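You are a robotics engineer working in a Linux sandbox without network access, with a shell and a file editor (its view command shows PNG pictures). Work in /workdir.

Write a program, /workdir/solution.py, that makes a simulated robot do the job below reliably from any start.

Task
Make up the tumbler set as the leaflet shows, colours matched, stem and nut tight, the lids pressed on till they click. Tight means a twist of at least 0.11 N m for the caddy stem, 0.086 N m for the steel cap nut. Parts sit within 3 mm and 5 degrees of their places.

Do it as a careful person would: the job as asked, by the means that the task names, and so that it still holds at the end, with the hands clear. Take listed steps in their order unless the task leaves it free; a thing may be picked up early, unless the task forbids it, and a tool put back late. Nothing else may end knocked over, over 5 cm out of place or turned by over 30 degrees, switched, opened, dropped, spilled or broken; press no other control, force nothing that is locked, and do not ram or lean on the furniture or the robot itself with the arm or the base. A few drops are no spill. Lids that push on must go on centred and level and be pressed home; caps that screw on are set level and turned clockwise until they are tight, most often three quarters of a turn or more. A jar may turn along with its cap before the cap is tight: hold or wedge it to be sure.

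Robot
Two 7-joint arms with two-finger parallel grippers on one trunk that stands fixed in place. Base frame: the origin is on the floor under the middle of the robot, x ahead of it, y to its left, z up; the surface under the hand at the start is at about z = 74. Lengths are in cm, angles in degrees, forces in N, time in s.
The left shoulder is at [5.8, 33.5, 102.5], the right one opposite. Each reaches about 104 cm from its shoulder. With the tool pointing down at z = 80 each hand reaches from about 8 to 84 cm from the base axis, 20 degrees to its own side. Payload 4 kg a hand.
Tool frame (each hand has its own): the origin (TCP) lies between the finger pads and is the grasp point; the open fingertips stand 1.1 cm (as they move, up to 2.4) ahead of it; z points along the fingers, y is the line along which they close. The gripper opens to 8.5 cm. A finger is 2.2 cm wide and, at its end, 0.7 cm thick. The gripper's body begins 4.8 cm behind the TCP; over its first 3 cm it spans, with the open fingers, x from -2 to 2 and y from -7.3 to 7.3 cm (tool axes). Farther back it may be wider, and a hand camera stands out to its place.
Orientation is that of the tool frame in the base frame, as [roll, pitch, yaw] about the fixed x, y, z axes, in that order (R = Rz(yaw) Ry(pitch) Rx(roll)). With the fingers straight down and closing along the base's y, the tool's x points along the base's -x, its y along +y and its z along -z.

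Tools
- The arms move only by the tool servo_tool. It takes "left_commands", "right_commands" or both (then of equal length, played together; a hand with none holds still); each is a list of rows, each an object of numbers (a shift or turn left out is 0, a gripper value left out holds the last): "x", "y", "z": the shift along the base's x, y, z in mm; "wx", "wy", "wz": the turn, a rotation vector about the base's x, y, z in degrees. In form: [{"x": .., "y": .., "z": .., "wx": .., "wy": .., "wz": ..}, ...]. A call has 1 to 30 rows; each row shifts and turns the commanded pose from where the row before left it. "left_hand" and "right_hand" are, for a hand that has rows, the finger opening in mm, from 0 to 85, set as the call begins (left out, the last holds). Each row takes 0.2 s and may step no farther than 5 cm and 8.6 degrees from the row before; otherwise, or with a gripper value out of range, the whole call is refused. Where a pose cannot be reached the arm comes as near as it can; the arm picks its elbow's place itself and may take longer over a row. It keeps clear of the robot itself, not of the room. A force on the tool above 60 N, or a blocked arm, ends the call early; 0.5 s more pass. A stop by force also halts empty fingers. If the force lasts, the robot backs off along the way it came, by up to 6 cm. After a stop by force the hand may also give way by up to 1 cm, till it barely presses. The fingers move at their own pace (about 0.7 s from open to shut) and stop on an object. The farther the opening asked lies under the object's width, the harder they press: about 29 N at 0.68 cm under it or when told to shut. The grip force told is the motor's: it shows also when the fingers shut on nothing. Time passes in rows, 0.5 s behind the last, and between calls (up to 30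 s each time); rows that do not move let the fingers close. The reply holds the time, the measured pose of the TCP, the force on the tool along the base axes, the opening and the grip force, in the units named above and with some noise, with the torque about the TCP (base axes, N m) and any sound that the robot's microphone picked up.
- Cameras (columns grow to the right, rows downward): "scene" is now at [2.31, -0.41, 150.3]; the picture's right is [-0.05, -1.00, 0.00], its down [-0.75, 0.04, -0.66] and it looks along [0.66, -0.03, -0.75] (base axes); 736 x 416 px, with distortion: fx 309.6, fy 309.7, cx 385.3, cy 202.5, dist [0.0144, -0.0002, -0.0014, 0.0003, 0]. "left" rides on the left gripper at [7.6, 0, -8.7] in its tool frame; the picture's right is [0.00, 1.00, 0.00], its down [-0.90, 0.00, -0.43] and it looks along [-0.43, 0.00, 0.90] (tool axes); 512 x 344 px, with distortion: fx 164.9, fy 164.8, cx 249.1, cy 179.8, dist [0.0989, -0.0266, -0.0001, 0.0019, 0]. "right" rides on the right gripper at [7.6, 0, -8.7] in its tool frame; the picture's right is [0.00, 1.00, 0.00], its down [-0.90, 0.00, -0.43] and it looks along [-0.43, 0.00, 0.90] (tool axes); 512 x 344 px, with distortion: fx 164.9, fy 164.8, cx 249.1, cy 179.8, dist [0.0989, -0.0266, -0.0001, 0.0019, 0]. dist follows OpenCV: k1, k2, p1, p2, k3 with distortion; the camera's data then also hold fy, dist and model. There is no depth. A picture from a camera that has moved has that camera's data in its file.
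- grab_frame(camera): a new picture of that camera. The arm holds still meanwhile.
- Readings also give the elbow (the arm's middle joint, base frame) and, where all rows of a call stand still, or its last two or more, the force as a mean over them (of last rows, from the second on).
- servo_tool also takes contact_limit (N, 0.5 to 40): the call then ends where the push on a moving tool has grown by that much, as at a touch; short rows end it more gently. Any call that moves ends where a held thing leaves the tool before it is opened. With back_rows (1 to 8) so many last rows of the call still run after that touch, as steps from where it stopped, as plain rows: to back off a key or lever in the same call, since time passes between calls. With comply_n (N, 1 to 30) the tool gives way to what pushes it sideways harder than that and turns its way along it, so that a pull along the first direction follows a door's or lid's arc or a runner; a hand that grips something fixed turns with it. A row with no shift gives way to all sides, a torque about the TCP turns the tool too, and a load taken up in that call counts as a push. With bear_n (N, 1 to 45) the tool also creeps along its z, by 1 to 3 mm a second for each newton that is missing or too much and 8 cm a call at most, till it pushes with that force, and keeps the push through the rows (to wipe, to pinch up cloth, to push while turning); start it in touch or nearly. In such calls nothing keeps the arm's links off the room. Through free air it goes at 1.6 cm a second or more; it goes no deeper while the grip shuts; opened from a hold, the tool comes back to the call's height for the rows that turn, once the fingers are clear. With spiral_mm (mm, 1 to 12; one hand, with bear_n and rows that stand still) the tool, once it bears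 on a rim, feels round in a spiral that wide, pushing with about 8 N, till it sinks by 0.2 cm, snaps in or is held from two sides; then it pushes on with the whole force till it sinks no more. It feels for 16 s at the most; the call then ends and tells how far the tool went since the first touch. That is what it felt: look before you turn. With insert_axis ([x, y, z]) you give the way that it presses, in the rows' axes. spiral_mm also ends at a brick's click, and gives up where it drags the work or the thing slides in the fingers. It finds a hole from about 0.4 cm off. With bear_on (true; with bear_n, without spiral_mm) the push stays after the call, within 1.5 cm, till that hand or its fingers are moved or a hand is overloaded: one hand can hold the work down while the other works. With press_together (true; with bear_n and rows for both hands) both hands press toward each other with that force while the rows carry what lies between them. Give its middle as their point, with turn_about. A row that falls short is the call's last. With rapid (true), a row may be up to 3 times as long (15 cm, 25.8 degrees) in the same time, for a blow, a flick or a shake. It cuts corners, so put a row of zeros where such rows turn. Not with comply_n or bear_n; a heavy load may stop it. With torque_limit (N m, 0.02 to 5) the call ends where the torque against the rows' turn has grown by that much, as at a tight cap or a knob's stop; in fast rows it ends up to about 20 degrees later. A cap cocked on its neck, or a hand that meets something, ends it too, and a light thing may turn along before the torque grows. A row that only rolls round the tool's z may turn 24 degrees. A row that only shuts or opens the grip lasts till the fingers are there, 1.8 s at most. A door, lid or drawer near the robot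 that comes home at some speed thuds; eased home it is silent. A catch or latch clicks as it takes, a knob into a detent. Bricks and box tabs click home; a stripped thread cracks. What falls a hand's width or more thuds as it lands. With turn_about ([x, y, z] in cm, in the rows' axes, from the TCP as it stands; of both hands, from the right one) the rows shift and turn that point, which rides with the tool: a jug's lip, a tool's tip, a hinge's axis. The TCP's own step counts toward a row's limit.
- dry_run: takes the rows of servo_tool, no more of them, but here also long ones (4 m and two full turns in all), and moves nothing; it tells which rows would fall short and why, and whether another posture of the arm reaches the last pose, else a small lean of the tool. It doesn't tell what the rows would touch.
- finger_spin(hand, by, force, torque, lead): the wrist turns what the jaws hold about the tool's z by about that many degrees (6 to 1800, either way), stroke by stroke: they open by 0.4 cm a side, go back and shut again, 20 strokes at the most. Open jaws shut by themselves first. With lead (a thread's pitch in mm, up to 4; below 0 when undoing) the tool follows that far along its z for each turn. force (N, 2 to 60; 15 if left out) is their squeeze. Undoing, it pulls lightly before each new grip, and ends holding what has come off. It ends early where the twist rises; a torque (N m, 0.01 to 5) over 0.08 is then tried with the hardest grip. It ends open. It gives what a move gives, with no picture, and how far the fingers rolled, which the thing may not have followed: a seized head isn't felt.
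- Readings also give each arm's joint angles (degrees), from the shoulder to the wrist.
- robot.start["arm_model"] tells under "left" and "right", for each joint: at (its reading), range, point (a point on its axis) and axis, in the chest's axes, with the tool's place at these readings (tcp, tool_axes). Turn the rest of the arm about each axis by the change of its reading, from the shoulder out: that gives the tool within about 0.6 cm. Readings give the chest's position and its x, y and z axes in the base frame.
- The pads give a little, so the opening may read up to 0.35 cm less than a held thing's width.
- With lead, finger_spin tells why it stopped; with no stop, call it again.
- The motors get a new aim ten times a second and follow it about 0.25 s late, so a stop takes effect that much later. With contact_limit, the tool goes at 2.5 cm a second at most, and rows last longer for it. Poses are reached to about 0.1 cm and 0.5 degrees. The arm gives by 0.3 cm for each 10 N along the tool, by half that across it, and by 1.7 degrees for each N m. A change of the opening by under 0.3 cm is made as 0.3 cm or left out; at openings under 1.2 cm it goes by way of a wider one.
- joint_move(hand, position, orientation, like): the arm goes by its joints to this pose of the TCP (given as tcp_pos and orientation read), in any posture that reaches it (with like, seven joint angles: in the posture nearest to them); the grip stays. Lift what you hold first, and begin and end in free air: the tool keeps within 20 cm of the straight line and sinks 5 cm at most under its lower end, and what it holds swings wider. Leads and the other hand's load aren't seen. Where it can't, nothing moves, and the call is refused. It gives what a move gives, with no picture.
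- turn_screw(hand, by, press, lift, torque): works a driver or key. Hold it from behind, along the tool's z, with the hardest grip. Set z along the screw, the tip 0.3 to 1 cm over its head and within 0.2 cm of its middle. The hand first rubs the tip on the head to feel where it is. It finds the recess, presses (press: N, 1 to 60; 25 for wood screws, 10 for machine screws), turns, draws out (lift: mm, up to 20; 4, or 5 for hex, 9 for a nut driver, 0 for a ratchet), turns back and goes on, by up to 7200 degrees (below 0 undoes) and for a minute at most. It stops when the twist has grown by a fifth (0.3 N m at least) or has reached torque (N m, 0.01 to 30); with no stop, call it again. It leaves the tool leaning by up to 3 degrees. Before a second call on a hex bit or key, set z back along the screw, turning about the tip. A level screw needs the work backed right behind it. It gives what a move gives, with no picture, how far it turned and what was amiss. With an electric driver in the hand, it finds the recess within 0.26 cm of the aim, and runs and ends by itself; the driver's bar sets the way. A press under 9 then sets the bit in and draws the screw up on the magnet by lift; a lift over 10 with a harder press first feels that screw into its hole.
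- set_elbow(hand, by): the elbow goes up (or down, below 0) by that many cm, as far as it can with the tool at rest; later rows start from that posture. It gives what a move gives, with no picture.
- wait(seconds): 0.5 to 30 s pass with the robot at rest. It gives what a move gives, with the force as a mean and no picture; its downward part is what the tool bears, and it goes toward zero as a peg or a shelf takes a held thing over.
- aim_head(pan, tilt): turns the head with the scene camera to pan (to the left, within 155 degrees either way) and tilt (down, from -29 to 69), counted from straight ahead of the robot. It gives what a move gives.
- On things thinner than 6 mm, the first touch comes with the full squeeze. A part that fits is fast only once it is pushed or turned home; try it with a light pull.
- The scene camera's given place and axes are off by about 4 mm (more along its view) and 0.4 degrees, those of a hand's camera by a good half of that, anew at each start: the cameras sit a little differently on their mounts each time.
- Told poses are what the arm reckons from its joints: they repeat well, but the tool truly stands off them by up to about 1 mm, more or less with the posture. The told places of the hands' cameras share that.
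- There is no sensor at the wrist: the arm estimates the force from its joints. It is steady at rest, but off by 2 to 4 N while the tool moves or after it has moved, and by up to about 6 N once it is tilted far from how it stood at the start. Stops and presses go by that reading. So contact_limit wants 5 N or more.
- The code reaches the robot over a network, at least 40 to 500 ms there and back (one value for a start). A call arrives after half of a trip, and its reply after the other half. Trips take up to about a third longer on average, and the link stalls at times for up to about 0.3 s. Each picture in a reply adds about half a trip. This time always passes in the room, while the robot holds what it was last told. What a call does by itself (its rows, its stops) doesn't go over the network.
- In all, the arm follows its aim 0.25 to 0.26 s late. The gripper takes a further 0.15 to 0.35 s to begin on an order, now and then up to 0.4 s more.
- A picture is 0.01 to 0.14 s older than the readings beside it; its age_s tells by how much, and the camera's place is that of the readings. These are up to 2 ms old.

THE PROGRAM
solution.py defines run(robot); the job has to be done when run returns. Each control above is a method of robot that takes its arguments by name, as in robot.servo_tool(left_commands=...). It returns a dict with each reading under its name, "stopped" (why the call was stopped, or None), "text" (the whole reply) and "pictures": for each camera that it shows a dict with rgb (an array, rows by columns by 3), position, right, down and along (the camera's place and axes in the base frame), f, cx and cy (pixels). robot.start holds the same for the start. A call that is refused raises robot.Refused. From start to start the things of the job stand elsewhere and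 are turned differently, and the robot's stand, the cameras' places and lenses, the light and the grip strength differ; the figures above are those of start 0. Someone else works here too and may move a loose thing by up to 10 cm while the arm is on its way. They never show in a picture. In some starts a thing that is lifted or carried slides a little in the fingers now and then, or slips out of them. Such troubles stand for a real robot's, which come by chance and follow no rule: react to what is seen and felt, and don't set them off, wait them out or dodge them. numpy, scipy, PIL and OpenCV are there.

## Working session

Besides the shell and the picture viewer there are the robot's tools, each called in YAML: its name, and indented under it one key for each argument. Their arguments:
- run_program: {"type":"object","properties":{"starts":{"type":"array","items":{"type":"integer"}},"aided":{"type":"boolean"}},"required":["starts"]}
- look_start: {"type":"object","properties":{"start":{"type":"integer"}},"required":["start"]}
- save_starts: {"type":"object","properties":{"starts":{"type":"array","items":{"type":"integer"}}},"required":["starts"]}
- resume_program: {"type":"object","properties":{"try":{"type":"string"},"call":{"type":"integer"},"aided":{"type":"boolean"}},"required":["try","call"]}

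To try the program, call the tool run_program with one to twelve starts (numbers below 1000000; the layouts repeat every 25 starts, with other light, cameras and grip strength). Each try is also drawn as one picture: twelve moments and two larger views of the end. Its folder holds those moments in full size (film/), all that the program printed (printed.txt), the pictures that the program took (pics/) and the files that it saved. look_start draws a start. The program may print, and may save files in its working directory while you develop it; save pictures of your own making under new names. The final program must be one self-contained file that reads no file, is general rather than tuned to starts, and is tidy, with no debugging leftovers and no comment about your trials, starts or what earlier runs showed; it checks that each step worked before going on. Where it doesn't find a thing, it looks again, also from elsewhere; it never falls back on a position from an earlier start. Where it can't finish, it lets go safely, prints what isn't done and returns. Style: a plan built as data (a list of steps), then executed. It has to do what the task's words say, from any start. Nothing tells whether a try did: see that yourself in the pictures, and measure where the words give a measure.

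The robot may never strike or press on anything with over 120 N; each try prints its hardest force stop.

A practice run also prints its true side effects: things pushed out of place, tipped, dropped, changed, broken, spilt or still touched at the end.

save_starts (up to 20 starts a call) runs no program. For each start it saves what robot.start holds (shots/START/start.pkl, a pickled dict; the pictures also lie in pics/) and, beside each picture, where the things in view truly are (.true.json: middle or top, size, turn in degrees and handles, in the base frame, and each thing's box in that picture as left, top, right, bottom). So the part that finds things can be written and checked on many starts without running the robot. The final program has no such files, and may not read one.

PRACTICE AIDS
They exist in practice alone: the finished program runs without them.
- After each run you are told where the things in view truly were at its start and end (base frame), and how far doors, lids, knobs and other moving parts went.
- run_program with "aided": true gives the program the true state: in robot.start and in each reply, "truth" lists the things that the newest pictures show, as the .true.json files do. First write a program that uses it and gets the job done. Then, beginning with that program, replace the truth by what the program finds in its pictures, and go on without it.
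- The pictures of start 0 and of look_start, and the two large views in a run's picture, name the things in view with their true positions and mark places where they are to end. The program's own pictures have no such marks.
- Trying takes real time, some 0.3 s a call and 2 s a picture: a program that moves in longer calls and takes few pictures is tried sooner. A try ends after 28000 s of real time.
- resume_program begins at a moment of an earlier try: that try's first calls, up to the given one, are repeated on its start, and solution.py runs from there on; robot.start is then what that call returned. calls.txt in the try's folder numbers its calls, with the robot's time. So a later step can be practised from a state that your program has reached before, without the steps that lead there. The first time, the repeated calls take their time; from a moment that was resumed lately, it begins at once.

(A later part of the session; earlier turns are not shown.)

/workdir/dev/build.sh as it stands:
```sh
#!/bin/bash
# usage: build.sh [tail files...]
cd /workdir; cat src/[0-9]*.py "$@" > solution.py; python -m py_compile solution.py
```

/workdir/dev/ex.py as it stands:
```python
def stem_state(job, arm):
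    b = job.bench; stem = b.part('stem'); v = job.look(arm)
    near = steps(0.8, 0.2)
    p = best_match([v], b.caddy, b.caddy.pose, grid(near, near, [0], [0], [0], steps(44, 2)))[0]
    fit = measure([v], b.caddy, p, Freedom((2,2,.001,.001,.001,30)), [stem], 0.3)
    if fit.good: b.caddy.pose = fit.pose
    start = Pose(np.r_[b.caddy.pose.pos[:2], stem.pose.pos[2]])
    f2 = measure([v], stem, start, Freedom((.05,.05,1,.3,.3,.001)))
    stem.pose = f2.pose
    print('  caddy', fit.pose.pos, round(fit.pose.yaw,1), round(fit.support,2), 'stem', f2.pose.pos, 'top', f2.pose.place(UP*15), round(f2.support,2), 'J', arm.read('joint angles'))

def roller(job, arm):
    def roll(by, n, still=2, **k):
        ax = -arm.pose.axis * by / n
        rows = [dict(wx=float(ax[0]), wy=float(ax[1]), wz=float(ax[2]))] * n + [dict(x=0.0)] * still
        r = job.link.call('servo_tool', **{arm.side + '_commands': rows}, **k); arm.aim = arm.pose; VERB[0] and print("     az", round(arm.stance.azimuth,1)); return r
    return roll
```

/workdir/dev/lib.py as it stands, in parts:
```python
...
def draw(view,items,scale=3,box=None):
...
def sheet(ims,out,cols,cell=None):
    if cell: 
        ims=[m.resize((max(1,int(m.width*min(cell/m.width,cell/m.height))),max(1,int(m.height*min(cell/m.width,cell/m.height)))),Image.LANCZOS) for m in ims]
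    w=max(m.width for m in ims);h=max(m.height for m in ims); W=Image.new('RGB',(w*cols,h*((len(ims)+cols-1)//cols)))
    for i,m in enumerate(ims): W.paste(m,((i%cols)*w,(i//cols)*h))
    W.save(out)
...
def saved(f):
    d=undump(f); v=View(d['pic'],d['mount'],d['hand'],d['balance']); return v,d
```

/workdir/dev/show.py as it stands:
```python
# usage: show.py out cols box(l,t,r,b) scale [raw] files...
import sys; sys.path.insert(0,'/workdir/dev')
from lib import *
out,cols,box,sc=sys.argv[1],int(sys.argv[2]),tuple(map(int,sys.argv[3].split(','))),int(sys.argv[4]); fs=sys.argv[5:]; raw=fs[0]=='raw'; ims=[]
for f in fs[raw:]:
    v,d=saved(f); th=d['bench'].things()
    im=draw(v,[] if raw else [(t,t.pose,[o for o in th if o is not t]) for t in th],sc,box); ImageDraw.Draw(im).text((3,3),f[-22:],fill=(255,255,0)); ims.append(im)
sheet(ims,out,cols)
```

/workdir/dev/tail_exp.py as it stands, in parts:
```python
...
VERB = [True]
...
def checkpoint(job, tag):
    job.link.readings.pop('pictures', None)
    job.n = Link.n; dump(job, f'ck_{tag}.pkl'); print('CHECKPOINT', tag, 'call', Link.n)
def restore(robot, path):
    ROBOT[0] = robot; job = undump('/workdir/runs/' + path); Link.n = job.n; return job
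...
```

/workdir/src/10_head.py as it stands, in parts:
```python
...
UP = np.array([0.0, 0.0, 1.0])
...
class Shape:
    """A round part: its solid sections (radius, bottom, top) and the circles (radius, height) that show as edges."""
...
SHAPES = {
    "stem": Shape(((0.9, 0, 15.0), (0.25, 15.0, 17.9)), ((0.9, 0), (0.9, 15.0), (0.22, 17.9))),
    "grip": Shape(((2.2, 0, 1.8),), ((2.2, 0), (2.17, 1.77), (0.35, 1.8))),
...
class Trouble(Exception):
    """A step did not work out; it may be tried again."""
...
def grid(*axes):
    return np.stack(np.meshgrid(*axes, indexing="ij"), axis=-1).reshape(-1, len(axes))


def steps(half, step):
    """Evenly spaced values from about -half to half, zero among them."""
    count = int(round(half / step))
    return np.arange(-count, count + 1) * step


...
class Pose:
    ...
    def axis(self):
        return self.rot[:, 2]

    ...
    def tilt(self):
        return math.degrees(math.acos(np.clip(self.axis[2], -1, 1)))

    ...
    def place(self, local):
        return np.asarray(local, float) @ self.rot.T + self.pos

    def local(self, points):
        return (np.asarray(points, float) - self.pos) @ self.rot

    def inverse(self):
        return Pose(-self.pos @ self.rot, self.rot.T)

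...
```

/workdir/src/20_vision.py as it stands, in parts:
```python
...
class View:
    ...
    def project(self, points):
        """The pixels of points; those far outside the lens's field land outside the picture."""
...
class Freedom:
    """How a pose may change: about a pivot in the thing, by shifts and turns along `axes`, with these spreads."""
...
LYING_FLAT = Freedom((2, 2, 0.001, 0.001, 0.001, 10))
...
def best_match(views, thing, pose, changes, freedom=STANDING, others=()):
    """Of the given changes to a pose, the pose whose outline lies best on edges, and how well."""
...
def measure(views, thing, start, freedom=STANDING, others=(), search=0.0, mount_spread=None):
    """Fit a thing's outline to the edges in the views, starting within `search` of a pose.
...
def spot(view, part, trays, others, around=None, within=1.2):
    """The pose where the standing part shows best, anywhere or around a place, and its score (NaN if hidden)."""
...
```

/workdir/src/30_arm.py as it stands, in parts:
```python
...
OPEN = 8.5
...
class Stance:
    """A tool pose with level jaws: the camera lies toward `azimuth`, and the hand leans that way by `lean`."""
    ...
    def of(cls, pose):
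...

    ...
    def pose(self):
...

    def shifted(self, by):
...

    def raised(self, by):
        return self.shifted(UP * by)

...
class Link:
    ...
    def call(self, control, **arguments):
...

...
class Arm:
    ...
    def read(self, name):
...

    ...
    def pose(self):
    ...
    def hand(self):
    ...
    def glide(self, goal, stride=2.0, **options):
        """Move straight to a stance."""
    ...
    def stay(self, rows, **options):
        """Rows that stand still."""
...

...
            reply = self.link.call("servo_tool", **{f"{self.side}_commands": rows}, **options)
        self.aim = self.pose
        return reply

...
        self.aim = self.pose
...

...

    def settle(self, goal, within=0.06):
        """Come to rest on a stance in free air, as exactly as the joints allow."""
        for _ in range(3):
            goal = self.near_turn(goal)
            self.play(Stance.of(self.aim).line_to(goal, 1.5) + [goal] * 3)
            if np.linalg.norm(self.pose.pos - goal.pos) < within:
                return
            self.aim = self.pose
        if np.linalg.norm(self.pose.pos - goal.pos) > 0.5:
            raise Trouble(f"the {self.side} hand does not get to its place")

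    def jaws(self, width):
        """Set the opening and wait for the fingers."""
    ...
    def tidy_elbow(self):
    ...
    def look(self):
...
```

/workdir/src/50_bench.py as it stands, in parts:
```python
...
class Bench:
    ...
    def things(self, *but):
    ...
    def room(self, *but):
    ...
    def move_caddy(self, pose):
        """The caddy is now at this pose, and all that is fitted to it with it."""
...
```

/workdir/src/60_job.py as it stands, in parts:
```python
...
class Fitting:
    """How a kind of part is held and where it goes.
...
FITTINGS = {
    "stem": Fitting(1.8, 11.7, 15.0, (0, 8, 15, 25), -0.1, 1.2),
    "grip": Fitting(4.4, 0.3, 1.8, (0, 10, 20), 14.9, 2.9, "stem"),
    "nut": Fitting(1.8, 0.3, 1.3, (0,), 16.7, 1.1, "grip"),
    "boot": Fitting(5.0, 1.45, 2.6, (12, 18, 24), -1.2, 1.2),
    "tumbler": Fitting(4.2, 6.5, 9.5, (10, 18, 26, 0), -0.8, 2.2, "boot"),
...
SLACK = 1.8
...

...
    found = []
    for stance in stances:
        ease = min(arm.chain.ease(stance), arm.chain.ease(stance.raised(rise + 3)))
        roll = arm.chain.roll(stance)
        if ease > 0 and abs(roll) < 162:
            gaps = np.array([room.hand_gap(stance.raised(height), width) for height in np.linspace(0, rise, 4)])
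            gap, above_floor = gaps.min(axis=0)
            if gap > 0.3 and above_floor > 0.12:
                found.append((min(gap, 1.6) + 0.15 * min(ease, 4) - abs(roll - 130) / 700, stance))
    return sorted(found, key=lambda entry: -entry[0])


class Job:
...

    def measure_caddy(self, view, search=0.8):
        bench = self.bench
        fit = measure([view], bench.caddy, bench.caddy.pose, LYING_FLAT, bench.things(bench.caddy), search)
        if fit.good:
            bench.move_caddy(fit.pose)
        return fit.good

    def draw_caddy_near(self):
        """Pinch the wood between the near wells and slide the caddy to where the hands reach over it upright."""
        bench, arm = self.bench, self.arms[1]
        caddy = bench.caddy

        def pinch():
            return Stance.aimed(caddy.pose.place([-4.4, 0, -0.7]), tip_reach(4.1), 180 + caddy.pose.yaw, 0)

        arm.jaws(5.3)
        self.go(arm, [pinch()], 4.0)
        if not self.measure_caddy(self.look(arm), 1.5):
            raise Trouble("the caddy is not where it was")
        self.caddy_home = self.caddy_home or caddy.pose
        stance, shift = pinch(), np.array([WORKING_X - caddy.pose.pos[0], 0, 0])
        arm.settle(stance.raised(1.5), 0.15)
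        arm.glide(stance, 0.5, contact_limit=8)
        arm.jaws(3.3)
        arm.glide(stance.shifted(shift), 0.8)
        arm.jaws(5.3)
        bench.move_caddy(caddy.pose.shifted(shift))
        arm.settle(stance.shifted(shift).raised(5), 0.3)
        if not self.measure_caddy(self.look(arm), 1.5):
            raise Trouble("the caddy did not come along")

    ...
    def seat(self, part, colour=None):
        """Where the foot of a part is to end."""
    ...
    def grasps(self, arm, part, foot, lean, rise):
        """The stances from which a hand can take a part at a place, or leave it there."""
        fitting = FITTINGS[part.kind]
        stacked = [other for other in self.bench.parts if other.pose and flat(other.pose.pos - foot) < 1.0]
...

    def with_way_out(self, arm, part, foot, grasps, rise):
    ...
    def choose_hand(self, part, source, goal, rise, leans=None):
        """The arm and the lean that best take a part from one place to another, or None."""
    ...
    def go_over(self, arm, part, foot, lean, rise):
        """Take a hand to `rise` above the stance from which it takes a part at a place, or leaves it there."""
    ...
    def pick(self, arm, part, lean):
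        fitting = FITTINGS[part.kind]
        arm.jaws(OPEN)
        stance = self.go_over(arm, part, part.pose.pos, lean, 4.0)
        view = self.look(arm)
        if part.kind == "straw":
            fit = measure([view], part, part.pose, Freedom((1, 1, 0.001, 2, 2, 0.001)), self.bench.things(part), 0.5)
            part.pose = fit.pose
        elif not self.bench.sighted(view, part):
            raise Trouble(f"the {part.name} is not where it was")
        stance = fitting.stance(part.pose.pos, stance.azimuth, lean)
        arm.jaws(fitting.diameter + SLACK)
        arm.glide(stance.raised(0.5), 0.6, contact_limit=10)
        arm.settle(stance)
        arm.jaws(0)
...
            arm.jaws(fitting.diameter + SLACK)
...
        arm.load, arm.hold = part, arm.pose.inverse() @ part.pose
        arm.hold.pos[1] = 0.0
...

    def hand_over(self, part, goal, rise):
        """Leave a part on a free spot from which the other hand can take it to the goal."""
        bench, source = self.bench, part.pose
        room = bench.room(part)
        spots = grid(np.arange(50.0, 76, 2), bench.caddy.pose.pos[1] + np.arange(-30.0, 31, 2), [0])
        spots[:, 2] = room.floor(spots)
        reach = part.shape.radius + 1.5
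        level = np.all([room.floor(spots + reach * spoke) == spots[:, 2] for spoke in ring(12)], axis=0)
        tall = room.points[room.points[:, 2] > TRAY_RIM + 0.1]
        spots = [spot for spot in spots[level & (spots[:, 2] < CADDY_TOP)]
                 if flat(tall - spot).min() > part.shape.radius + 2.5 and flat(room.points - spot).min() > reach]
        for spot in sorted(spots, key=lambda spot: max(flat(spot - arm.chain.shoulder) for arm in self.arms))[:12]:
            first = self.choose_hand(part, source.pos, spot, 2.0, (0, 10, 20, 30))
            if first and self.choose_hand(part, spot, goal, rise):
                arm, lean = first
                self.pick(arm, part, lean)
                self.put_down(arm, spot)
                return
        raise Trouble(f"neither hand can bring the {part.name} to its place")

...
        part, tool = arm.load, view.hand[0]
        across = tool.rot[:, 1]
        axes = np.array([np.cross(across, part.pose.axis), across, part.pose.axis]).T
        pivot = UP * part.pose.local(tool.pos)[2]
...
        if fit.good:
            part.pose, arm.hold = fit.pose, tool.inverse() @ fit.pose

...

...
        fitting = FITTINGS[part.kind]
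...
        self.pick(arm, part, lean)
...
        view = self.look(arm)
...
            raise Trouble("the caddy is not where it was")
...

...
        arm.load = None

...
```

```bash
cd /workdir
python - <<'E'
p='src/30_arm.py'; s=open(p).read()
s=s.replace('''    def settle(self, goal''','''    def spin(self, by, **options):
        """Turn the tool about the upright through its TCP; above zero is anticlockwise from above."""
        count = math.ceil(abs(by) / 8)
        for first in range(0, count, 30):
            rows = [{"wz": float(by / count)}] * min(30, count - first)
            reply = self.link.call("servo_tool", **{f"{self.side}_commands": rows}, **options)
        self.aim = self.pose
        return reply

    def rise(self, by):
        """Go straight up, also after a press, which leaves the arm's own aim lower than the tool."""
        goal = Stance.of(self.aim).raised(by)
        self.glide(goal, 0.8)
        self.aim = self.pose
        if self.aim.pos[2] < goal.pos[2] - 0.3:
            self.glide(goal, 0.8)

    def holding_upright(self, foot, azimuth):
        """The stance in which the held part stands upright on a place."""
        stance = Stance(foot, azimuth, math.degrees(math.atan2(-self.hold.axis[0], -self.hold.axis[2])))
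        return stance.shifted(-stance.pose.rot @ self.hold.pos)

    def settle(self, goal''')
open(p,'w').write(s)

p='src/60_job.py'; s=open(p).read()
s=s.replace('''        return reaches(self.bench.room(part, *stacked), arm, lambda azimuth: fitting.stance(foot, azimuth, lean),
                       fitting.diameter + SLACK, rise)
''','''        stances = [arm.holding_upright(foot, azimuth) if arm.load is part else fitting.stance(foot, azimuth, lean)
                   for azimuth in range(0, 360, 10)]
        return reaches(self.bench.room(part, *stacked), arm, stances, fitting.diameter + SLACK, rise)
''')
s=s.replace('''def reaches(room, arm, stance_at, width, rise):
    """The ways round at which a hand can come down by `rise` to a stance, as (merit, stance), the best first."""
    found = []
    for azimuth in range(0, 360, 10):
        stance = stance_at(azimuth)
''','''def reaches(room, arm, stances, width, rise):
    """Those of the stances to which a hand can come down by `rise`, as (merit, stance), the best first."""
    found = []
    for stance in stances:
''')
a=s.index('        arm.jaws(fitting.diameter - 0.8)\n        arm.load'); b=s.index('    def hand_over')
s=s[:a]+'''        arm.jaws(0)
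        if abs(arm.width - fitting.diameter) > 0.35:
            arm.jaws(fitting.diameter + SLACK)
            arm.rise(4.0)
            raise Trouble(f"the jaws missed the {part.name}")
        arm.load, arm.hold = part, arm.pose.inverse() @ part.pose
        arm.hold.pos[1] = 0.0
        self.measure_load(arm, self.look(arm), (0.3, 0.03, 0.001, 0.001, 0.001))
        arm.glide(stance.raised(1.0), 0.3)
        arm.glide(stance.raised(4.0), 0.6)

'''+s[b:]
a=s.index('    def measure_load')
s=s[:a]+'''    def measure_load(self, arm, view, spread):
        """Measure how the held part sits between the pads: along them, across them, in height and in tilt."""
        part, tool = arm.load, view.hand[0]
        across = tool.rot[:, 1]
        axes = np.array([np.cross(across, part.pose.axis), across, part.pose.axis]).T
        pivot = UP * part.pose.local(tool.pos)[2]
        others = [thing for thing in self.bench.things(part) if thing is not self.bench.caddy]
        fit = measure([view], part, part.pose, Freedom(spread + (0.001,), axes, pivot), others)
        print("load", part.name, round(fit.support, 2), fit.points, (fit.pose.pos - part.pose.pos) @ axes, round(fit.pose.tilt, 2))
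        if fit.good:
            part.pose, arm.hold = fit.pose, tool.inverse() @ fit.pose

    # -- fitting

    def bring(self, part, colour):
        """Pick a part up and hold it just over its place on the caddy; returns the arm and its stance at the seat."""
        fitting = FITTINGS[part.kind]
        rise = fitting.depth + 1.2
        choice = self.choose_hand(part, part.pose.pos, self.seat(part, colour), rise)
        if choice is None:
            self.hand_over(part, self.seat(part, colour), rise)
            choice = self.choose_hand(part, part.pose.pos, self.seat(part, colour), rise)
        arm, lean = choice
        self.pick(arm, part, lean)
        stance = self.go_over(arm, part, self.seat(part, colour), lean, rise)
        view = self.look(arm)
        self.measure_load(arm, view, (0.1, 0.03, 0.1, 0.3, 1.0))
        if not self.measure_caddy(view):
            raise Trouble("the caddy is not where it was")
        seated = arm.holding_upright(self.seat(part, colour), stance.azimuth)
        arm.settle(seated.raised(fitting.depth + 0.4))
        return arm, seated

    def let_go(self, arm):
        """Open the jaws, leave the part where it stands, and lift the hand off it."""
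        part = arm.load
        part.pose = Pose((arm.pose @ arm.hold).pos)
        arm.jaws(FITTINGS[part.kind].diameter + SLACK)
        arm.load = None

    def put_down(self, arm, spot):
        part = arm.load
        stance = self.go_over(arm, part, spot, arm.stance.lean, 2.0)
        self.measure_load(arm, self.look(arm), (0.1, 0.03, 0.1, 0.3, 1.0))
        stance = arm.holding_upright(spot, stance.azimuth)
        arm.settle(stance.raised(0.5), 0.2)
        arm.glide(stance.raised(-0.3), 0.1, contact_limit=5)
        self.let_go(arm)
        part.pose.pos[2] = spot[2]
        arm.rise(4.0)

    def screw_down(self, arm, part):
        """Turn a part on its thread, pressing so that the caddy stays put, until the hardest grip slips on it twice."""
        bench, fitting, slips = self.bench, FITTINGS[part.kind], 0
        for _ in range(12):
            arm.rise(1.0)
            arm.settle(fitting.stance(part.pose.pos, arm.stance.azimuth, 0).raised(1.0), 0.3)
            arm.spin(140 + arm.chain.outward * arm.read("joint angles")[6])
            view = self.look(arm)
            if not self.measure_caddy(view):
                raise Trouble("the caddy is not where it was")
            part.pose = Pose(np.r_[bench.caddy.pose.pos[:2], part.pose.pos[2]])
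            fit = measure([view], part, part.pose, Freedom((.1, .1, .3, .001, .001, .001)), bench.things(part))
            print('  part', part.pose.pos, fit.pose.pos, round(fit.support, 2), fit.points, 'yaw', round(bench.caddy.pose.yaw, 1))
            arm.settle(fitting.stance(part.pose.pos, arm.stance.azimuth, 0))
            arm.jaws(0)
            arm.stay(3, bear_n=8)
            for _ in range(5):
                height = arm.pose.pos[2]
                arm.spin(-55, bear_n=8)
                sunk = height - arm.pose.pos[2]
                print('    sunk', round(sunk, 2), arm.read('wrist_torque')[2], arm.width)
                if sunk > 0.09:
                    slips += 1
                    break
                part.pose = part.pose.shifted(-UP * sunk)
            arm.jaws(fitting.diameter + SLACK)
            if slips == 2:
                return
        raise Trouble(f"the {part.name} does not get tight")
'''
s=s.replace('"stem": Fitting(1.8, 11.7, 15.0, (0, 8, 15, 25), 0.0, 1.1)','"stem": Fitting(1.8, 11.7, 15.0, (0, 8, 15, 25), -0.1, 1.2)')
s=s.replace('"grip": Fitting(4.4, 0.3, 1.8, (0, 10, 20), 15.0,','"grip": Fitting(4.4, 0.3, 1.8, (0, 10, 20), 14.9,').replace('(0,), 16.8, 1.1','(0,), 16.7, 1.1')
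open(p,'w').write(s)
E
cat > dev/e10.py <<'E'
def run(robot):
    job = restore(robot, '009_start4/ck_near.pkl'); b = job.bench; stem = b.part('stem'); VERB[0] = 0
    arm, seated = job.bring(stem, None); print(arm.side, seated)
    VERB[0] = 1
    arm.glide(seated, 0.2, contact_limit=6)
    job.let_go(arm); stem.fitted = True; print(stem.pose.pos)
    VERB[0] = 0
    job.screw_down(arm, stem); print(stem.pose.pos); stem.pose = Pose(job.seat(stem))
    arm.rise(6)
    checkpoint(job, 'stem')
    grip = b.part('grip')
    arm, seated = job.bring(grip, None); print(arm.side, seated)
    checkpoint(job, 'grip_over')
    VERB[0] = 1
    arm.glide(seated.raised(-0.3), 0.2, contact_limit=6); job.look(arm)
E
dev/build.sh dev/tail_exp.py dev/e10.py
```

```text
(no output)
```

resume_program:
  try: "009_start4"
  call: 51

```text
start 4: the program ran to its end; ended at 354 s after 148 calls; force stops 0; side effects: tb grip is still touched; picture: runs/018_start4/film.png
truly, at the start (base frame, cm): tumbler caddy middle [67.6, 0.0, 75.6], turned -90.0 degrees; teal silicone boot middle [66.7, 38.4, 75.9], turned 71.0 degrees; teal tumbler middle [68.4, 25.5, 79.3], turned -90.0 degrees; steel straw middle [74.1, -17.6, 81.7], turned -94.0 degrees; orange silicone boot middle [53.4, 33.5, 75.9], turned -90.0 degrees; orange tumbler middle [76.1, 25.5, 79.3], turned -90.0 degrees; steel straw middle [73.7, -22.8, 81.7], turned -94.0 degrees; green silicone boot middle [60.9, 22.5, 75.9], turned -90.0 degrees; green tumbler middle [55.1, 40.6, 79.3], turned 6.0 degrees; steel straw middle [73.4, -28.0, 81.7], turned -94.0 degrees; purple silicone boot middle [53.5, 24.8, 75.9], turned 165.0 degrees; purple tumbler middle [74.9, 34.6, 79.3], turned 20.0 degrees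; steel straw middle [73.0, -33.1, 81.7], turned -94.0 degrees; round caddy grip middle [57.5, -38.8, 75.5], turned 134.0 degrees; teal tumbler lid middle [65.7, -30.0, 75.4], turned 153.0 degrees; orange tumbler lid middle [61.0, -18.1, 75.4], turned -94.0 degrees
truly, at the end (base frame, cm): tumbler caddy middle [57.5, 0.6, 75.6], turned -95.0 degrees; teal silicone boot middle [66.7, 38.4, 75.9], turned 71.0 degrees; teal tumbler middle [68.4, 25.5, 79.3], turned -90.0 degrees; steel straw middle [74.1, -17.6, 81.7], turned -94.0 degrees; orange silicone boot middle [53.4, 33.5, 75.9], turned -90.0 degrees; orange tumbler middle [76.1, 25.5, 79.3], turned -90.0 degrees; steel straw middle [73.7, -22.8, 81.7], turned -94.0 degrees; green silicone boot middle [60.9, 22.5, 75.9], turned -90.0 degrees; green tumbler middle [55.1, 40.6, 79.3], turned 6.0 degrees; steel straw middle [73.4, -28.0, 81.7], turned -94.0 degrees; purple silicone boot middle [53.5, 24.8, 75.9], turned 165.0 degrees; purple tumbler middle [74.9, 34.6, 79.3], turned 20.0 degrees; steel straw middle [73.0, -33.1, 81.7], turned -94.0 degrees; round caddy grip middle [57.8, 1.0, 94.8], turned -136.0 degrees; teal tumbler lid middle [65.7, -30.0, 75.4], turned 153.0 degrees; orange tumbler lid middle [61.0, -18.1, 75.4], turned -94.0 degrees
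load stem 0.95 87 [0.16 0.01 0.  ] 0.11
load stem 0.95 87 [ 0.03  0.02 -0.01] 0.1
right Stance(pos=array([57.65, -0.02, 90.35]), azimuth=-170.0, lean=7.8473020011168115)
71 128.9 servo r {'contact_limit': 6} [57.73, -0.09, 90.85] F [1.0, 0.0, 1.8] T [0.01, 0.18, -0.17] w 1.8 28.5 stopped in row 8 (right hand): the force on the tool changed by as much as was asked
72 130.2 servo r {'right_hand': 36.0} [57.73, -0.09, 90.85] F [0.8, 0.0, 1.4] T [-0.02, 0.22, -0.17] w 3.65 0.2 
[58.   -0.01 76.59]
  part [57.85  0.02 76.59] [57.92  0.02 76.49] 0.88 138 yaw 0.1
    sunk 0.02 -0.11 1.77
    sunk 0.01 0.02 1.77
    sunk 0.02 -0.13 1.77
    sunk 0.02 -0.16 1.77
    sunk 0.02 -0.14 1.77
  part [57.87  0.01 76.5 ] [57.93 -0.01 76.4 ] 0.88 137 yaw 0.1
    sunk 0.02 -0.24 1.77
    sunk 0.02 -0.11 1.77
    sunk 0.0 -0.04 1.77
    sunk 0.02 -0.09 1.77
    sunk 0.02 -0.16 1.77
  part [57.86  0.02 76.42] [57.93 -0.02 76.32] 0.9 126 yaw 0.0
    sunk 0.02 -0.25 1.77
    sunk 0.02 -0.08 1.77
    sunk 0.02 -0.1 1.77
    sunk 0.02 -0.14 1.77
    sunk 0.02 -0.21 1.77
  part [57.9   0.03 76.32] [57.95 -0.01 76.24] 0.85 121 yaw 0.0
    sunk 0.02 -0.2 1.77
    sunk 0.02 -0.06 1.77
    sunk 0.03 -0.03 1.77
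    sunk 0.02 -0.24 1.77
    sunk 0.02 -0.14 1.77
  part [57.9   0.02 76.21] [57.94 -0.   76.15] 0.92 129 yaw 0.0
    sunk 0.02 0.05 1.77
    sunk 0.01 -0.07 1.77
    sunk 0.0 -0.13 1.77
    sunk 0.03 -0.09 1.77
    sunk 0.02 -0.08 1.77
  part [57.89  0.05 76.13] [57.92  0.02 76.04] 0.8 127 yaw 0.0
    sunk 0.02 -0.18 1.77
    sunk 0.1 0.02 1.8
  part [57.89  0.04 76.11] [57.96  0.02 76.01] 0.85 123 yaw 0.1
    sunk 0.11 -0.04 1.8
[57.89  0.04 76.11]
CHECKPOINT stem call 177
load grip 0.76 62 [ 0.05  0.02 -0.  ] 0.12
load grip 0.83 63 [ 0.09  0.02 -0.07] 0.77
right Stance(pos=array([57.73,  0.92, 93.67]), azimuth=180.0, lean=-0.49969805168626075)
CHECKPOINT grip_over call 197
198 354.0 servo r {'contact_limit': 6} [57.71, 0.96, 96.41] F [0.7, -1.0, 2.6] T [0.0, 0.18, -0.22] w 4.29 29.0 stopped in row 6 (right hand): the force on the tool changed by as much as was asked
```

```bash
cd /workdir && ls runs/018_start4/; sed -n 172,199p runs/018_start4/calls.txt | tr '\n' ';'; python dev/show.py /tmp/a.png 3 100,40,400,344 2 runs/018_start4/v1[6-9]*.pkl
```

```text
calls.txt
ck_grip_over.pkl
ck_stem.pkl
film
film.png
pics
printed.txt
solution.py
v058.pkl
v064.pkl
v069.pkl
v076.pkl
v093.pkl
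v110.pkl
v127.pkl
v142.pkl
v158.pkl
v169.pkl
v182.pkl
v188.pkl
v194.pkl
v199.pkl
172 309.9 s servo_tool;173 311.2 s servo_tool;174 313.3 s servo_tool;175 315.0 s servo_tool;176 317.3 s servo_tool;177 318.2 s servo_tool;178 319.9 s servo_tool;179 321.7 s set_elbow;180 325.6 s servo_tool;181 327.8 s servo_tool;182 328.0 s grab_frame;183 329.4 s servo_tool;184 331.5 s servo_tool;185 333.0 s servo_tool;186 334.5 s servo_tool;187 336.4 s servo_tool;188 336.5 s grab_frame;189 338.1 s servo_tool;190 339.9 s servo_tool;191 341.3 s set_elbow;192 345.8 s servo_tool;193 347.3 s servo_tool;194 347.5 s grab_frame;195 349.1 s servo_tool;196 350.6 s servo_tool;197 352.1 s servo_tool;198 354.0 s servo_tool;199 354.2 s grab_frame;
```

View /tmp/a.png

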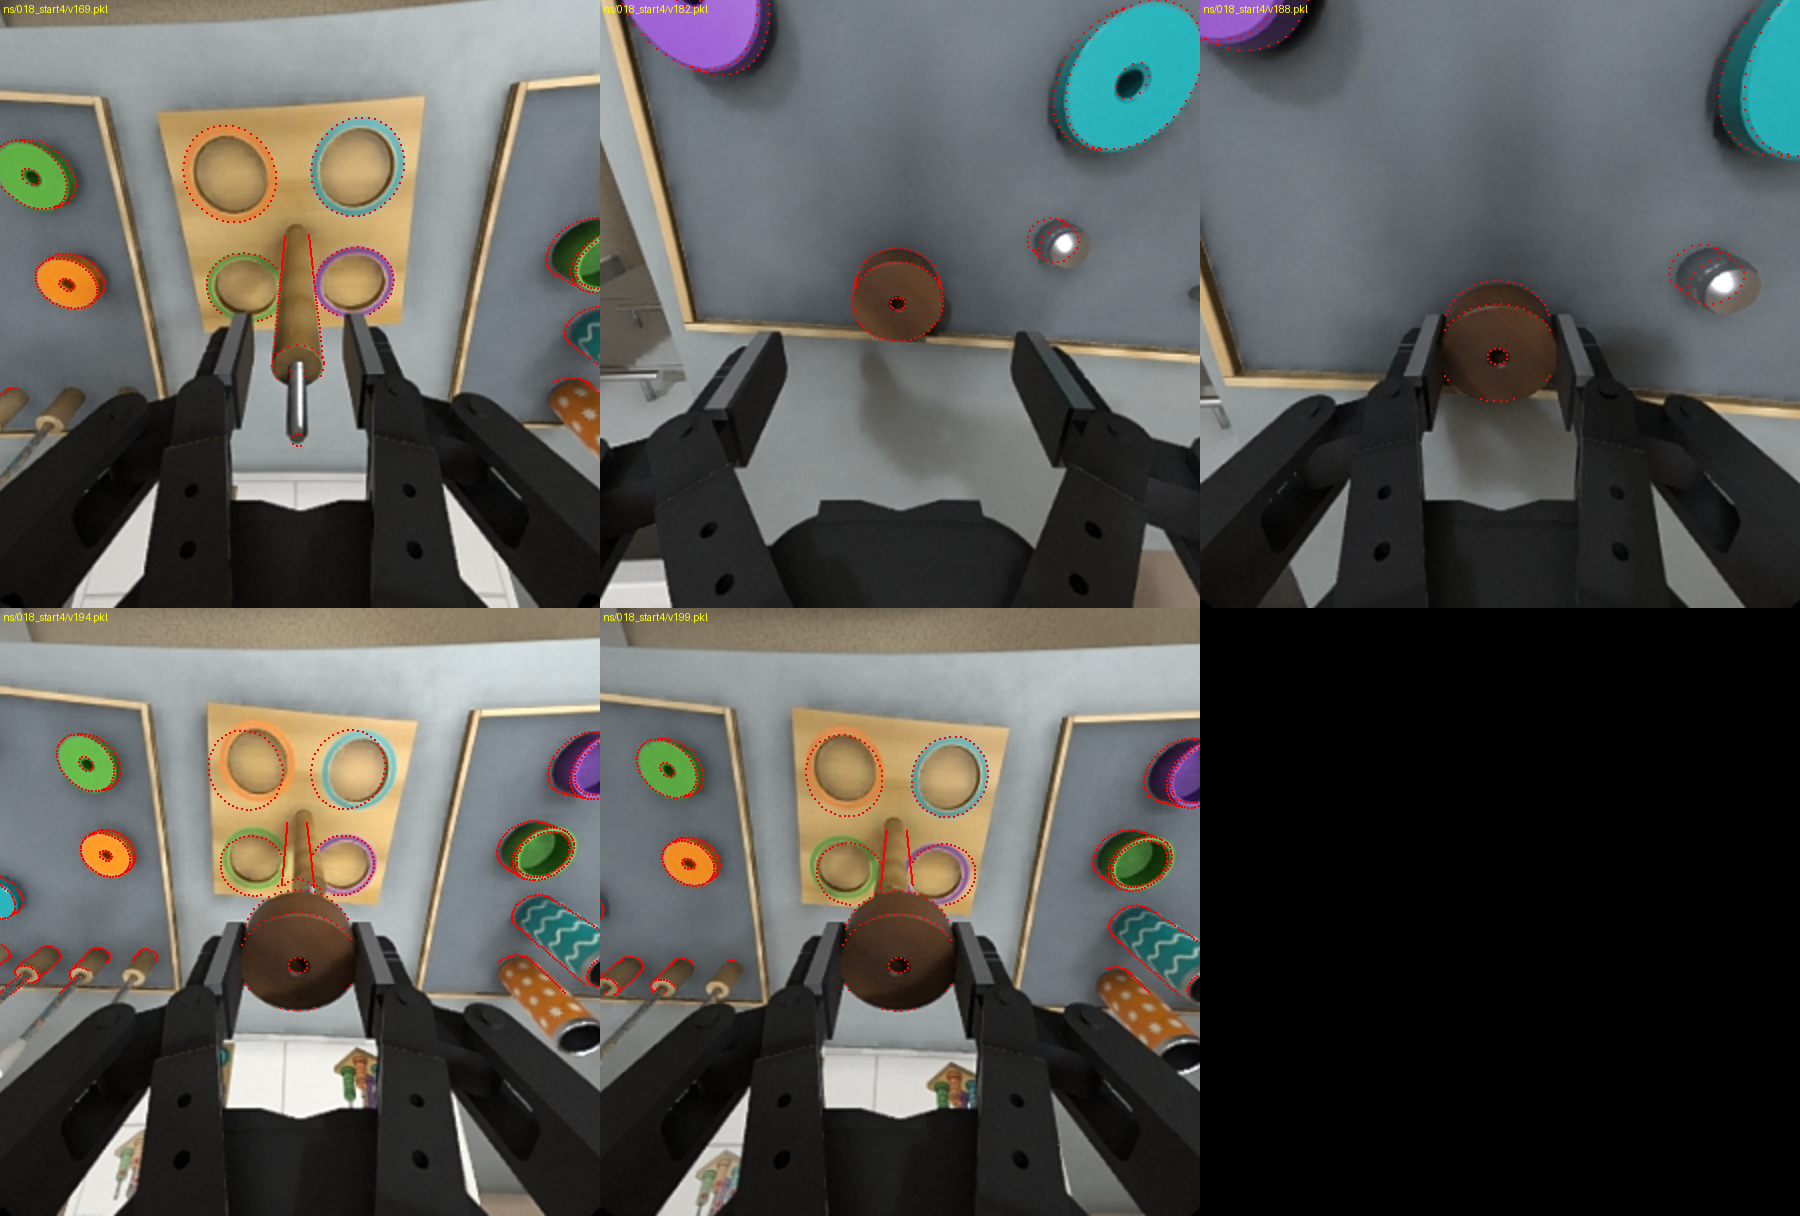

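```bash
cd /workdir && cat > dev/e11.py <<'E'
def run(robot):
    job = restore(robot, '018_start4/ck_stem.pkl'); b = job.bench; stem = b.part('stem'); VERB[0] = 2; arm = job.arms[1]
    stem_state(job, arm)
    grip = b.part('grip')
    arm.jaws(OPEN); arm.tidy_elbow(); stem_state(job, arm)
    job.go_over(arm, grip, grip.pose.pos, 0, 4.0)
E
dev/build.sh dev/tail_exp.py dev/ex.py dev/e11.py
```

```text
(no output)
```

resume_program:
  try: "018_start4"
  call: 177

```text
start 4: the program ran to its end; ended at 327 s after 6 calls; force stops 0; side effects: none; picture: runs/019_start4/film.png
truly, at the start (base frame, cm): tumbler caddy middle [67.6, 0.0, 75.6], turned -90.0 degrees; teal silicone boot middle [66.7, 38.4, 75.9], turned 71.0 degrees; teal tumbler middle [68.4, 25.5, 79.3], turned -90.0 degrees; steel straw middle [74.1, -17.6, 81.7], turned -94.0 degrees; orange silicone boot middle [53.4, 33.5, 75.9], turned -90.0 degrees; orange tumbler middle [76.1, 25.5, 79.3], turned -90.0 degrees; steel straw middle [73.7, -22.8, 81.7], turned -94.0 degrees; green silicone boot middle [60.9, 22.5, 75.9], turned -90.0 degrees; green tumbler middle [55.1, 40.6, 79.3], turned 6.0 degrees; steel straw middle [73.4, -28.0, 81.7], turned -94.0 degrees; purple silicone boot middle [53.5, 24.8, 75.9], turned 165.0 degrees; purple tumbler middle [74.9, 34.6, 79.3], turned 20.0 degrees; steel straw middle [73.0, -33.1, 81.7], turned -94.0 degrees; round caddy grip middle [57.5, -38.8, 75.5], turned 134.0 degrees; teal tumbler lid middle [65.7, -30.0, 75.4], turned 153.0 degrees; orange tumbler lid middle [61.0, -18.1, 75.4], turned -94.0 degrees
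truly, at the end (base frame, cm): tumbler caddy middle [57.5, 0.6, 75.6], turned -95.0 degrees; teal silicone boot middle [66.7, 38.4, 75.9], turned 71.0 degrees; teal tumbler middle [68.4, 25.5, 79.3], turned -90.0 degrees; steel straw middle [74.1, -17.6, 81.7], turned -94.0 degrees; orange silicone boot middle [53.4, 33.5, 75.9], turned -90.0 degrees; orange tumbler middle [76.1, 25.5, 79.3], turned -90.0 degrees; steel straw middle [73.7, -22.8, 81.7], turned -94.0 degrees; green silicone boot middle [60.9, 22.5, 75.9], turned -90.0 degrees; green tumbler middle [55.1, 40.6, 79.3], turned 6.0 degrees; steel straw middle [73.4, -28.0, 81.7], turned -94.0 degrees; purple silicone boot middle [53.5, 24.8, 75.9], turned 165.0 degrees; purple tumbler middle [74.9, 34.6, 79.3], turned 20.0 degrees; steel straw middle [73.0, -33.1, 81.7], turned -94.0 degrees; round caddy grip middle [57.5, -38.8, 75.5], turned 134.0 degrees; teal tumbler lid middle [65.7, -30.0, 75.4], turned 153.0 degrees; orange tumbler lid middle [61.0, -18.1, 75.4], turned -94.0 degrees
  caddy [57.51  0.64 76.2 ] -4.9 1.0 stem [57.51  0.64 76.12] top [57.47  0.65 91.12] 0.95 J [ 22.8  48.7 -25.5  51.3  18.9  83.4  79.7]
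179 320.1 servo r {'right_hand': 85.0} [57.8, 0.12, 96.02] F [1.1, -1.3, 0.5] T [0.35, 0.23, -0.36] w 8.47 0.1 
180 321.9 set_e r {'by': -3.306146362664947} [57.8, 0.1, 96.03] F [0.9, -0.7, 0.5] T [0.04, 0.24, -0.49] w 8.47 0.1 
  caddy [57.5   0.64 76.2 ] -4.9 1.0 stem [57.51  0.64 76.1 ] top [57.47  0.64 91.1 ] 0.93 J [ 14.9  54.3 -51.2  50.8  39.2  88.6  70. ]
182 325.6 servo r {} [57.56, -38.75, 81.02] F [0.9, 0.2, 1.6] T [-0.05, 0.27, -0.33] w 8.47 0.1 
183 327.1 servo r {} [57.57, -38.75, 81.02] F [0.5, -0.7, 1.7] T [0.0, 0.27, -0.28] w 8.47 0.1
```

```bash
cd /workdir && python dev/show.py /tmp/a.png 4 215,160,285,230 6 runs/018_start4/v169.pkl runs/016_start4/v171.pkl runs/016_start4/v180.pkl runs/018_start4/v064.pkl; python dev/show.py /tmp/b.png 4 215,160,285,230 6 raw runs/018_start4/v169.pkl runs/016_start4/v171.pkl runs/016_start4/v180.pkl runs/018_start4/v064.pkl; python -c "
from PIL import Image
a,b=Image.open('/tmp/a.png'),Image.open('/tmp/b.png'); c=Image.new('RGB',(a.width,a.height*2)); c.paste(a,(0,0)); c.paste(b,(0,a.height)); c.save('/tmp/a.png')"; cat dev/meas.py
```

```text
import sys; sys.path.insert(0,'/workdir/dev')
from cam import *
import copy
from scipy.optimize import least_squares
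from scipy.spatial.transform import Rotation as Rot
from scipy.ndimage import gaussian_filter1d
np.set_printoptions(precision=3,suppress=True,linewidth=160)
def corr(c,m):
    d=copy.copy(c); d.o=c.o+m[:3]@c.R; d.R=Rot.from_rotvec(m[3:6],degrees=True).as_matrix()@c.R; return d
def trace(c,P,D,reach,chroma=False):
    t=np.linspace(-reach,reach,41); uv=c.proj(P[:,None]+t[None,:,None]*D[:,None]).astype(np.float32)
    im=c.rgb.astype(np.float32)
    pr=cv2.remap(im,uv[...,0],uv[...,1],cv2.INTER_CUBIC)
    g=np.linalg.norm(gaussian_filter1d(pr,2,axis=1,order=1,mode='nearest'),axis=2)
    k=np.argmax(g,1); ok=(k>2)&(k<38); k=np.clip(k,1,39); i=np.arange(len(P))
    a,b,e=g[i,k-1],g[i,k],g[i,k+1]; f=k+0.5*(a-e)/np.minimum(a-2*b+e,-1e-6)
    u=c.proj(P+(f/20-1)[:,None]*reach*D)
    ok&=(pr.max(2).min(1)>45)&(u[:,0]>3)&(u[:,0]<508)&(u[:,1]>3)&(u[:,1]<340)
    return u[ok]
def circ(c,xy,z,r,reach,n=72):
    a=np.arange(n)*2*np.pi/n; D=np.c_[np.cos(a),np.sin(a),0*a]
    return trace(c,np.r_[xy,z]+r*D,D,reach)
```

View /tmp/a.png

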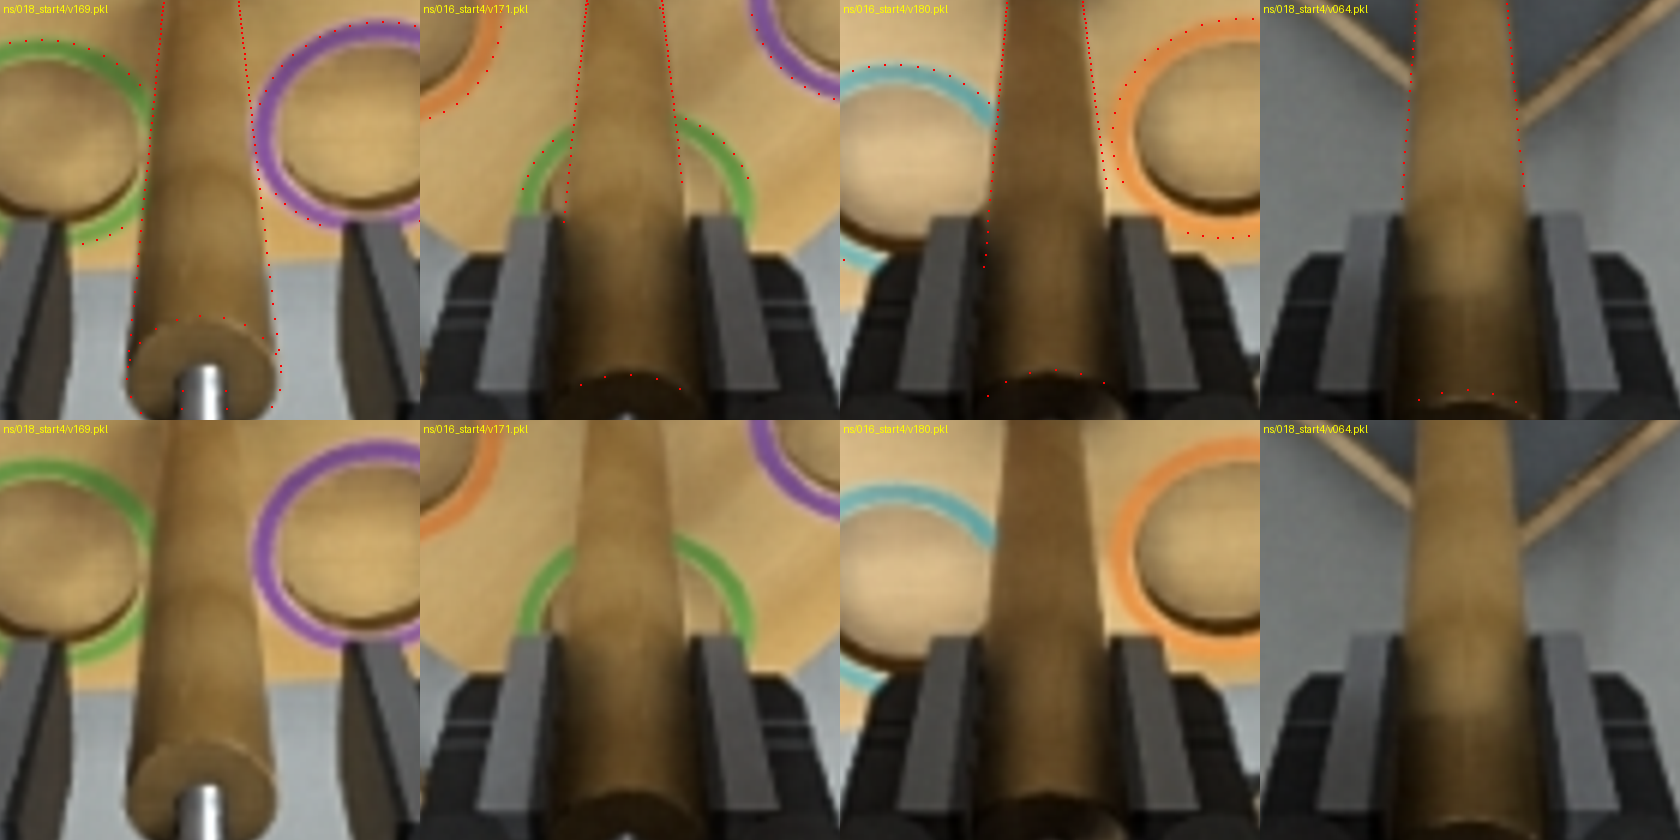

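```bash
cd /workdir && python - <<'E'
p='src/60_job.py'; s=open(p).read()
a=s.index('    def measure_caddy'); b=s.index('    def draw_caddy_near')
s=s[:a]+'''    def measure_caddy(self, view):
        """Whether the caddy's rings show at or near their places; if so the caddy's pose is measured anew."""
        bench, caddy = self.bench, self.bench.caddy
        for shift, step, swing in ((0.3, 0.1, 2), (1.8, 0.2, 14)):
            near = steps(shift, step)
            others = bench.things(caddy)
            start = best_match([view], caddy, caddy.pose, grid(near, near, [0], [0], [0], steps(swing, 2)), others=others)
            fit = measure([view], caddy, start[0], LYING_FLAT, others)
            print("caddy", fit.pose.pos, round(fit.pose.yaw, 1), round(fit.support, 2), fit.points)
            if fit.support > 0.8 and fit.points > 40:
                bench.move_caddy(fit.pose)
                return True
        return False

'''+s[b:]
s=s.replace('self.measure_caddy(self.look(arm), 1.5)','self.measure_caddy(self.look(arm))')
s=s.replace('bear_n=8','bear_n=12').replace('sunk > 0.09','sunk > 0.08')
open(p,'w').write(s)
p='src/10_head.py'; s=open(p).read()
s=s.replace('"stem": Shape(((0.9, 0, 15.0), (0.25, 15.0, 17.9)), ((0.9, 0), (0.9, 15.0), (0.22, 17.9)))','"stem": Shape(((0.88, 0, 15.0), (0.25, 15.0, 17.9)), ((0.88, 0), (0.88, 15.0), (0.22, 17.9)))')
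open(p,'w').write(s)
E
cat > dev/e12.py <<'E'
def run(robot):
    job = restore(robot, '018_start4/ck_grip_over.pkl'); b = job.bench; stem = b.part('stem'); VERB[0] = 1; arm = job.arms[1]
    grip = b.part('grip')
    arm.rise(0.8)
    v = job.look(arm); job.measure_caddy(v)
    for sp in ((0.1, 0.03, 0.1, 0.3, 1.0),):
        job.measure_load(arm, v, sp)
    print(arm.hold.pos, arm.hold.axis)
    seated = arm.holding_upright(job.seat(grip), arm.stance.azimuth); print(seated)
    arm.settle(seated.raised(3.3))
    r = arm.glide(seated.raised(-0.3), 0.2, contact_limit=6); job.look(arm)
    if arm.pose.pos[2] > seated.pos[2] + 1:
        r = arm.stay(3, bear_n=8, spiral_mm=4, insert_axis=[0, 0, -1]); print(r['text'].split('\n')[-1]); job.look(arm)
    job.let_go(arm); print(grip.pose.pos); grip.fitted = True; grip.pose = Pose(job.seat(grip))
    arm.rise(4); job.look(arm)
    checkpoint(job, 'grip')
    nut = b.part('nut'); VERB[0] = 0
    arm, lean = job.choose_hand(nut, nut.pose.pos, job.seat(nut), 2.3)
    arm.jaws(OPEN)
    st = job.go_over(arm, nut, nut.pose.pos, 0, 4.0); job.look(arm)
    arm.settle(st.raised(1.5)); job.look(arm)
    for k in range(3):
        arm.spin(-60); job.look(arm)
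E
dev/build.sh dev/tail_exp.py dev/ex.py dev/e12.py
```

```text
(no output)
```

resume_program:
  try: "018_start4"
  call: 197

```text
start 4: the program ran to its end; ended at 385 s after 23 calls; force stops 0; side effects: tb straw2 is still touched; picture: runs/020_start4/film.png
truly, at the start (base frame, cm): tumbler caddy middle [67.6, 0.0, 75.6], turned -90.0 degrees; teal silicone boot middle [66.7, 38.4, 75.9], turned 71.0 degrees; teal tumbler middle [68.4, 25.5, 79.3], turned -90.0 degrees; steel straw middle [74.1, -17.6, 81.7], turned -94.0 degrees; orange silicone boot middle [53.4, 33.5, 75.9], turned -90.0 degrees; orange tumbler middle [76.1, 25.5, 79.3], turned -90.0 degrees; steel straw middle [73.7, -22.8, 81.7], turned -94.0 degrees; green silicone boot middle [60.9, 22.5, 75.9], turned -90.0 degrees; green tumbler middle [55.1, 40.6, 79.3], turned 6.0 degrees; steel straw middle [73.4, -28.0, 81.7], turned -94.0 degrees; purple silicone boot middle [53.5, 24.8, 75.9], turned 165.0 degrees; purple tumbler middle [74.9, 34.6, 79.3], turned 20.0 degrees; steel straw middle [73.0, -33.1, 81.7], turned -94.0 degrees; round caddy grip middle [57.5, -38.8, 75.5], turned 134.0 degrees; teal tumbler lid middle [65.7, -30.0, 75.4], turned 153.0 degrees; orange tumbler lid middle [61.0, -18.1, 75.4], turned -94.0 degrees
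truly, at the end (base frame, cm): tumbler caddy middle [57.5, 0.6, 75.6], turned -95.0 degrees; teal silicone boot middle [66.7, 38.4, 75.9], turned 71.0 degrees; teal tumbler middle [68.4, 25.5, 79.3], turned -90.0 degrees; steel straw middle [74.5, -34.4, 81.7], turned -125.0 degrees; orange silicone boot middle [53.4, 33.5, 75.9], turned -90.0 degrees; orange tumbler middle [76.1, 25.5, 79.3], turned -90.0 degrees; steel straw middle [71.6, -38.9, 81.7], turned -117.0 degrees; green silicone boot middle [60.9, 22.5, 75.9], turned -90.0 degrees; green tumbler middle [55.1, 40.6, 79.3], turned 6.0 degrees; steel straw middle [68.8, -43.0, 81.7], turned -124.0 degrees; purple silicone boot middle [53.5, 24.8, 75.9], turned 165.0 degrees; purple tumbler middle [74.9, 34.6, 79.3], turned 20.0 degrees; steel straw middle [65.9, -47.4, 81.7], turned -114.0 degrees; round caddy grip middle [57.5, 0.6, 92.0], turned -136.0 degrees; teal tumbler lid middle [61.1, -41.0, 75.4], turned 124.0 degrees; orange tumbler lid middle [62.8, -28.4, 75.4], turned -123.0 degrees
caddy [57.54  0.65 76.2 ] -4.9 0.99 174
load grip 0.83 64 [ 0.04  0.01 -0.05] 0.3
[-0.21  0.04  2.61] [ 0.02 -0.   -1.  ]
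Stance(pos=array([57.38,  0.6 , 93.72]), azimuth=179.79877829867615, lean=-0.9816966110099652)
203 362.3 servo r {'contact_limit': 6} [57.44, 0.61, 93.64] F [1.1, -0.4, 3.7] T [0.09, 0.29, -0.07] w 4.29 28.5 
205 363.9 servo r {'right_hand': 62.0} [57.47, 0.61, 93.44] F [1.1, -0.7, 1.1] T [0.14, 0.21, -0.11] w 6.15 0.0 
[57.61  0.66 91.02]
CHECKPOINT grip call 207
```

```bash
cd /workdir && ls runs/020_start4/v*; cat > /tmp/n.py <<'E'
import sys; sys.path.insert(0,'/workdir/dev')
from lib import *
ims=[]
for f in ['018_start4/v182','018_start4/v188','020_start4/v212','020_start4/v214','020_start4/v216']:
    v,d=saved(f'/workdir/runs/{f}.pkl'); nut=d['bench'].part('nut'); c=v.project(nut.pose.pos+UP*.7)
    ims.append(draw(v,[],7,(c[0]-24,c[1]-24,c[0]+24,c[1]+24))); print(v.eye-nut.pose.pos)
sheet(ims,'/tmp/a.png',5)
E
python /tmp/n.py
```

```text
runs/020_start4/v199.pkl
runs/020_start4/v204.pkl
runs/020_start4/v207.pkl
runs/020_start4/v212.pkl
runs/020_start4/v214.pkl
runs/020_start4/v216.pkl
runs/020_start4/v218.pkl
runs/020_start4/v220.pkl
[-7.27  5.02 15.62]
[-7.32  4.93 11.54]
[ 1.31  7.58 15.8 ]
[ 1.33  7.59 13.27]
[ 7.22  2.69 13.26]
```

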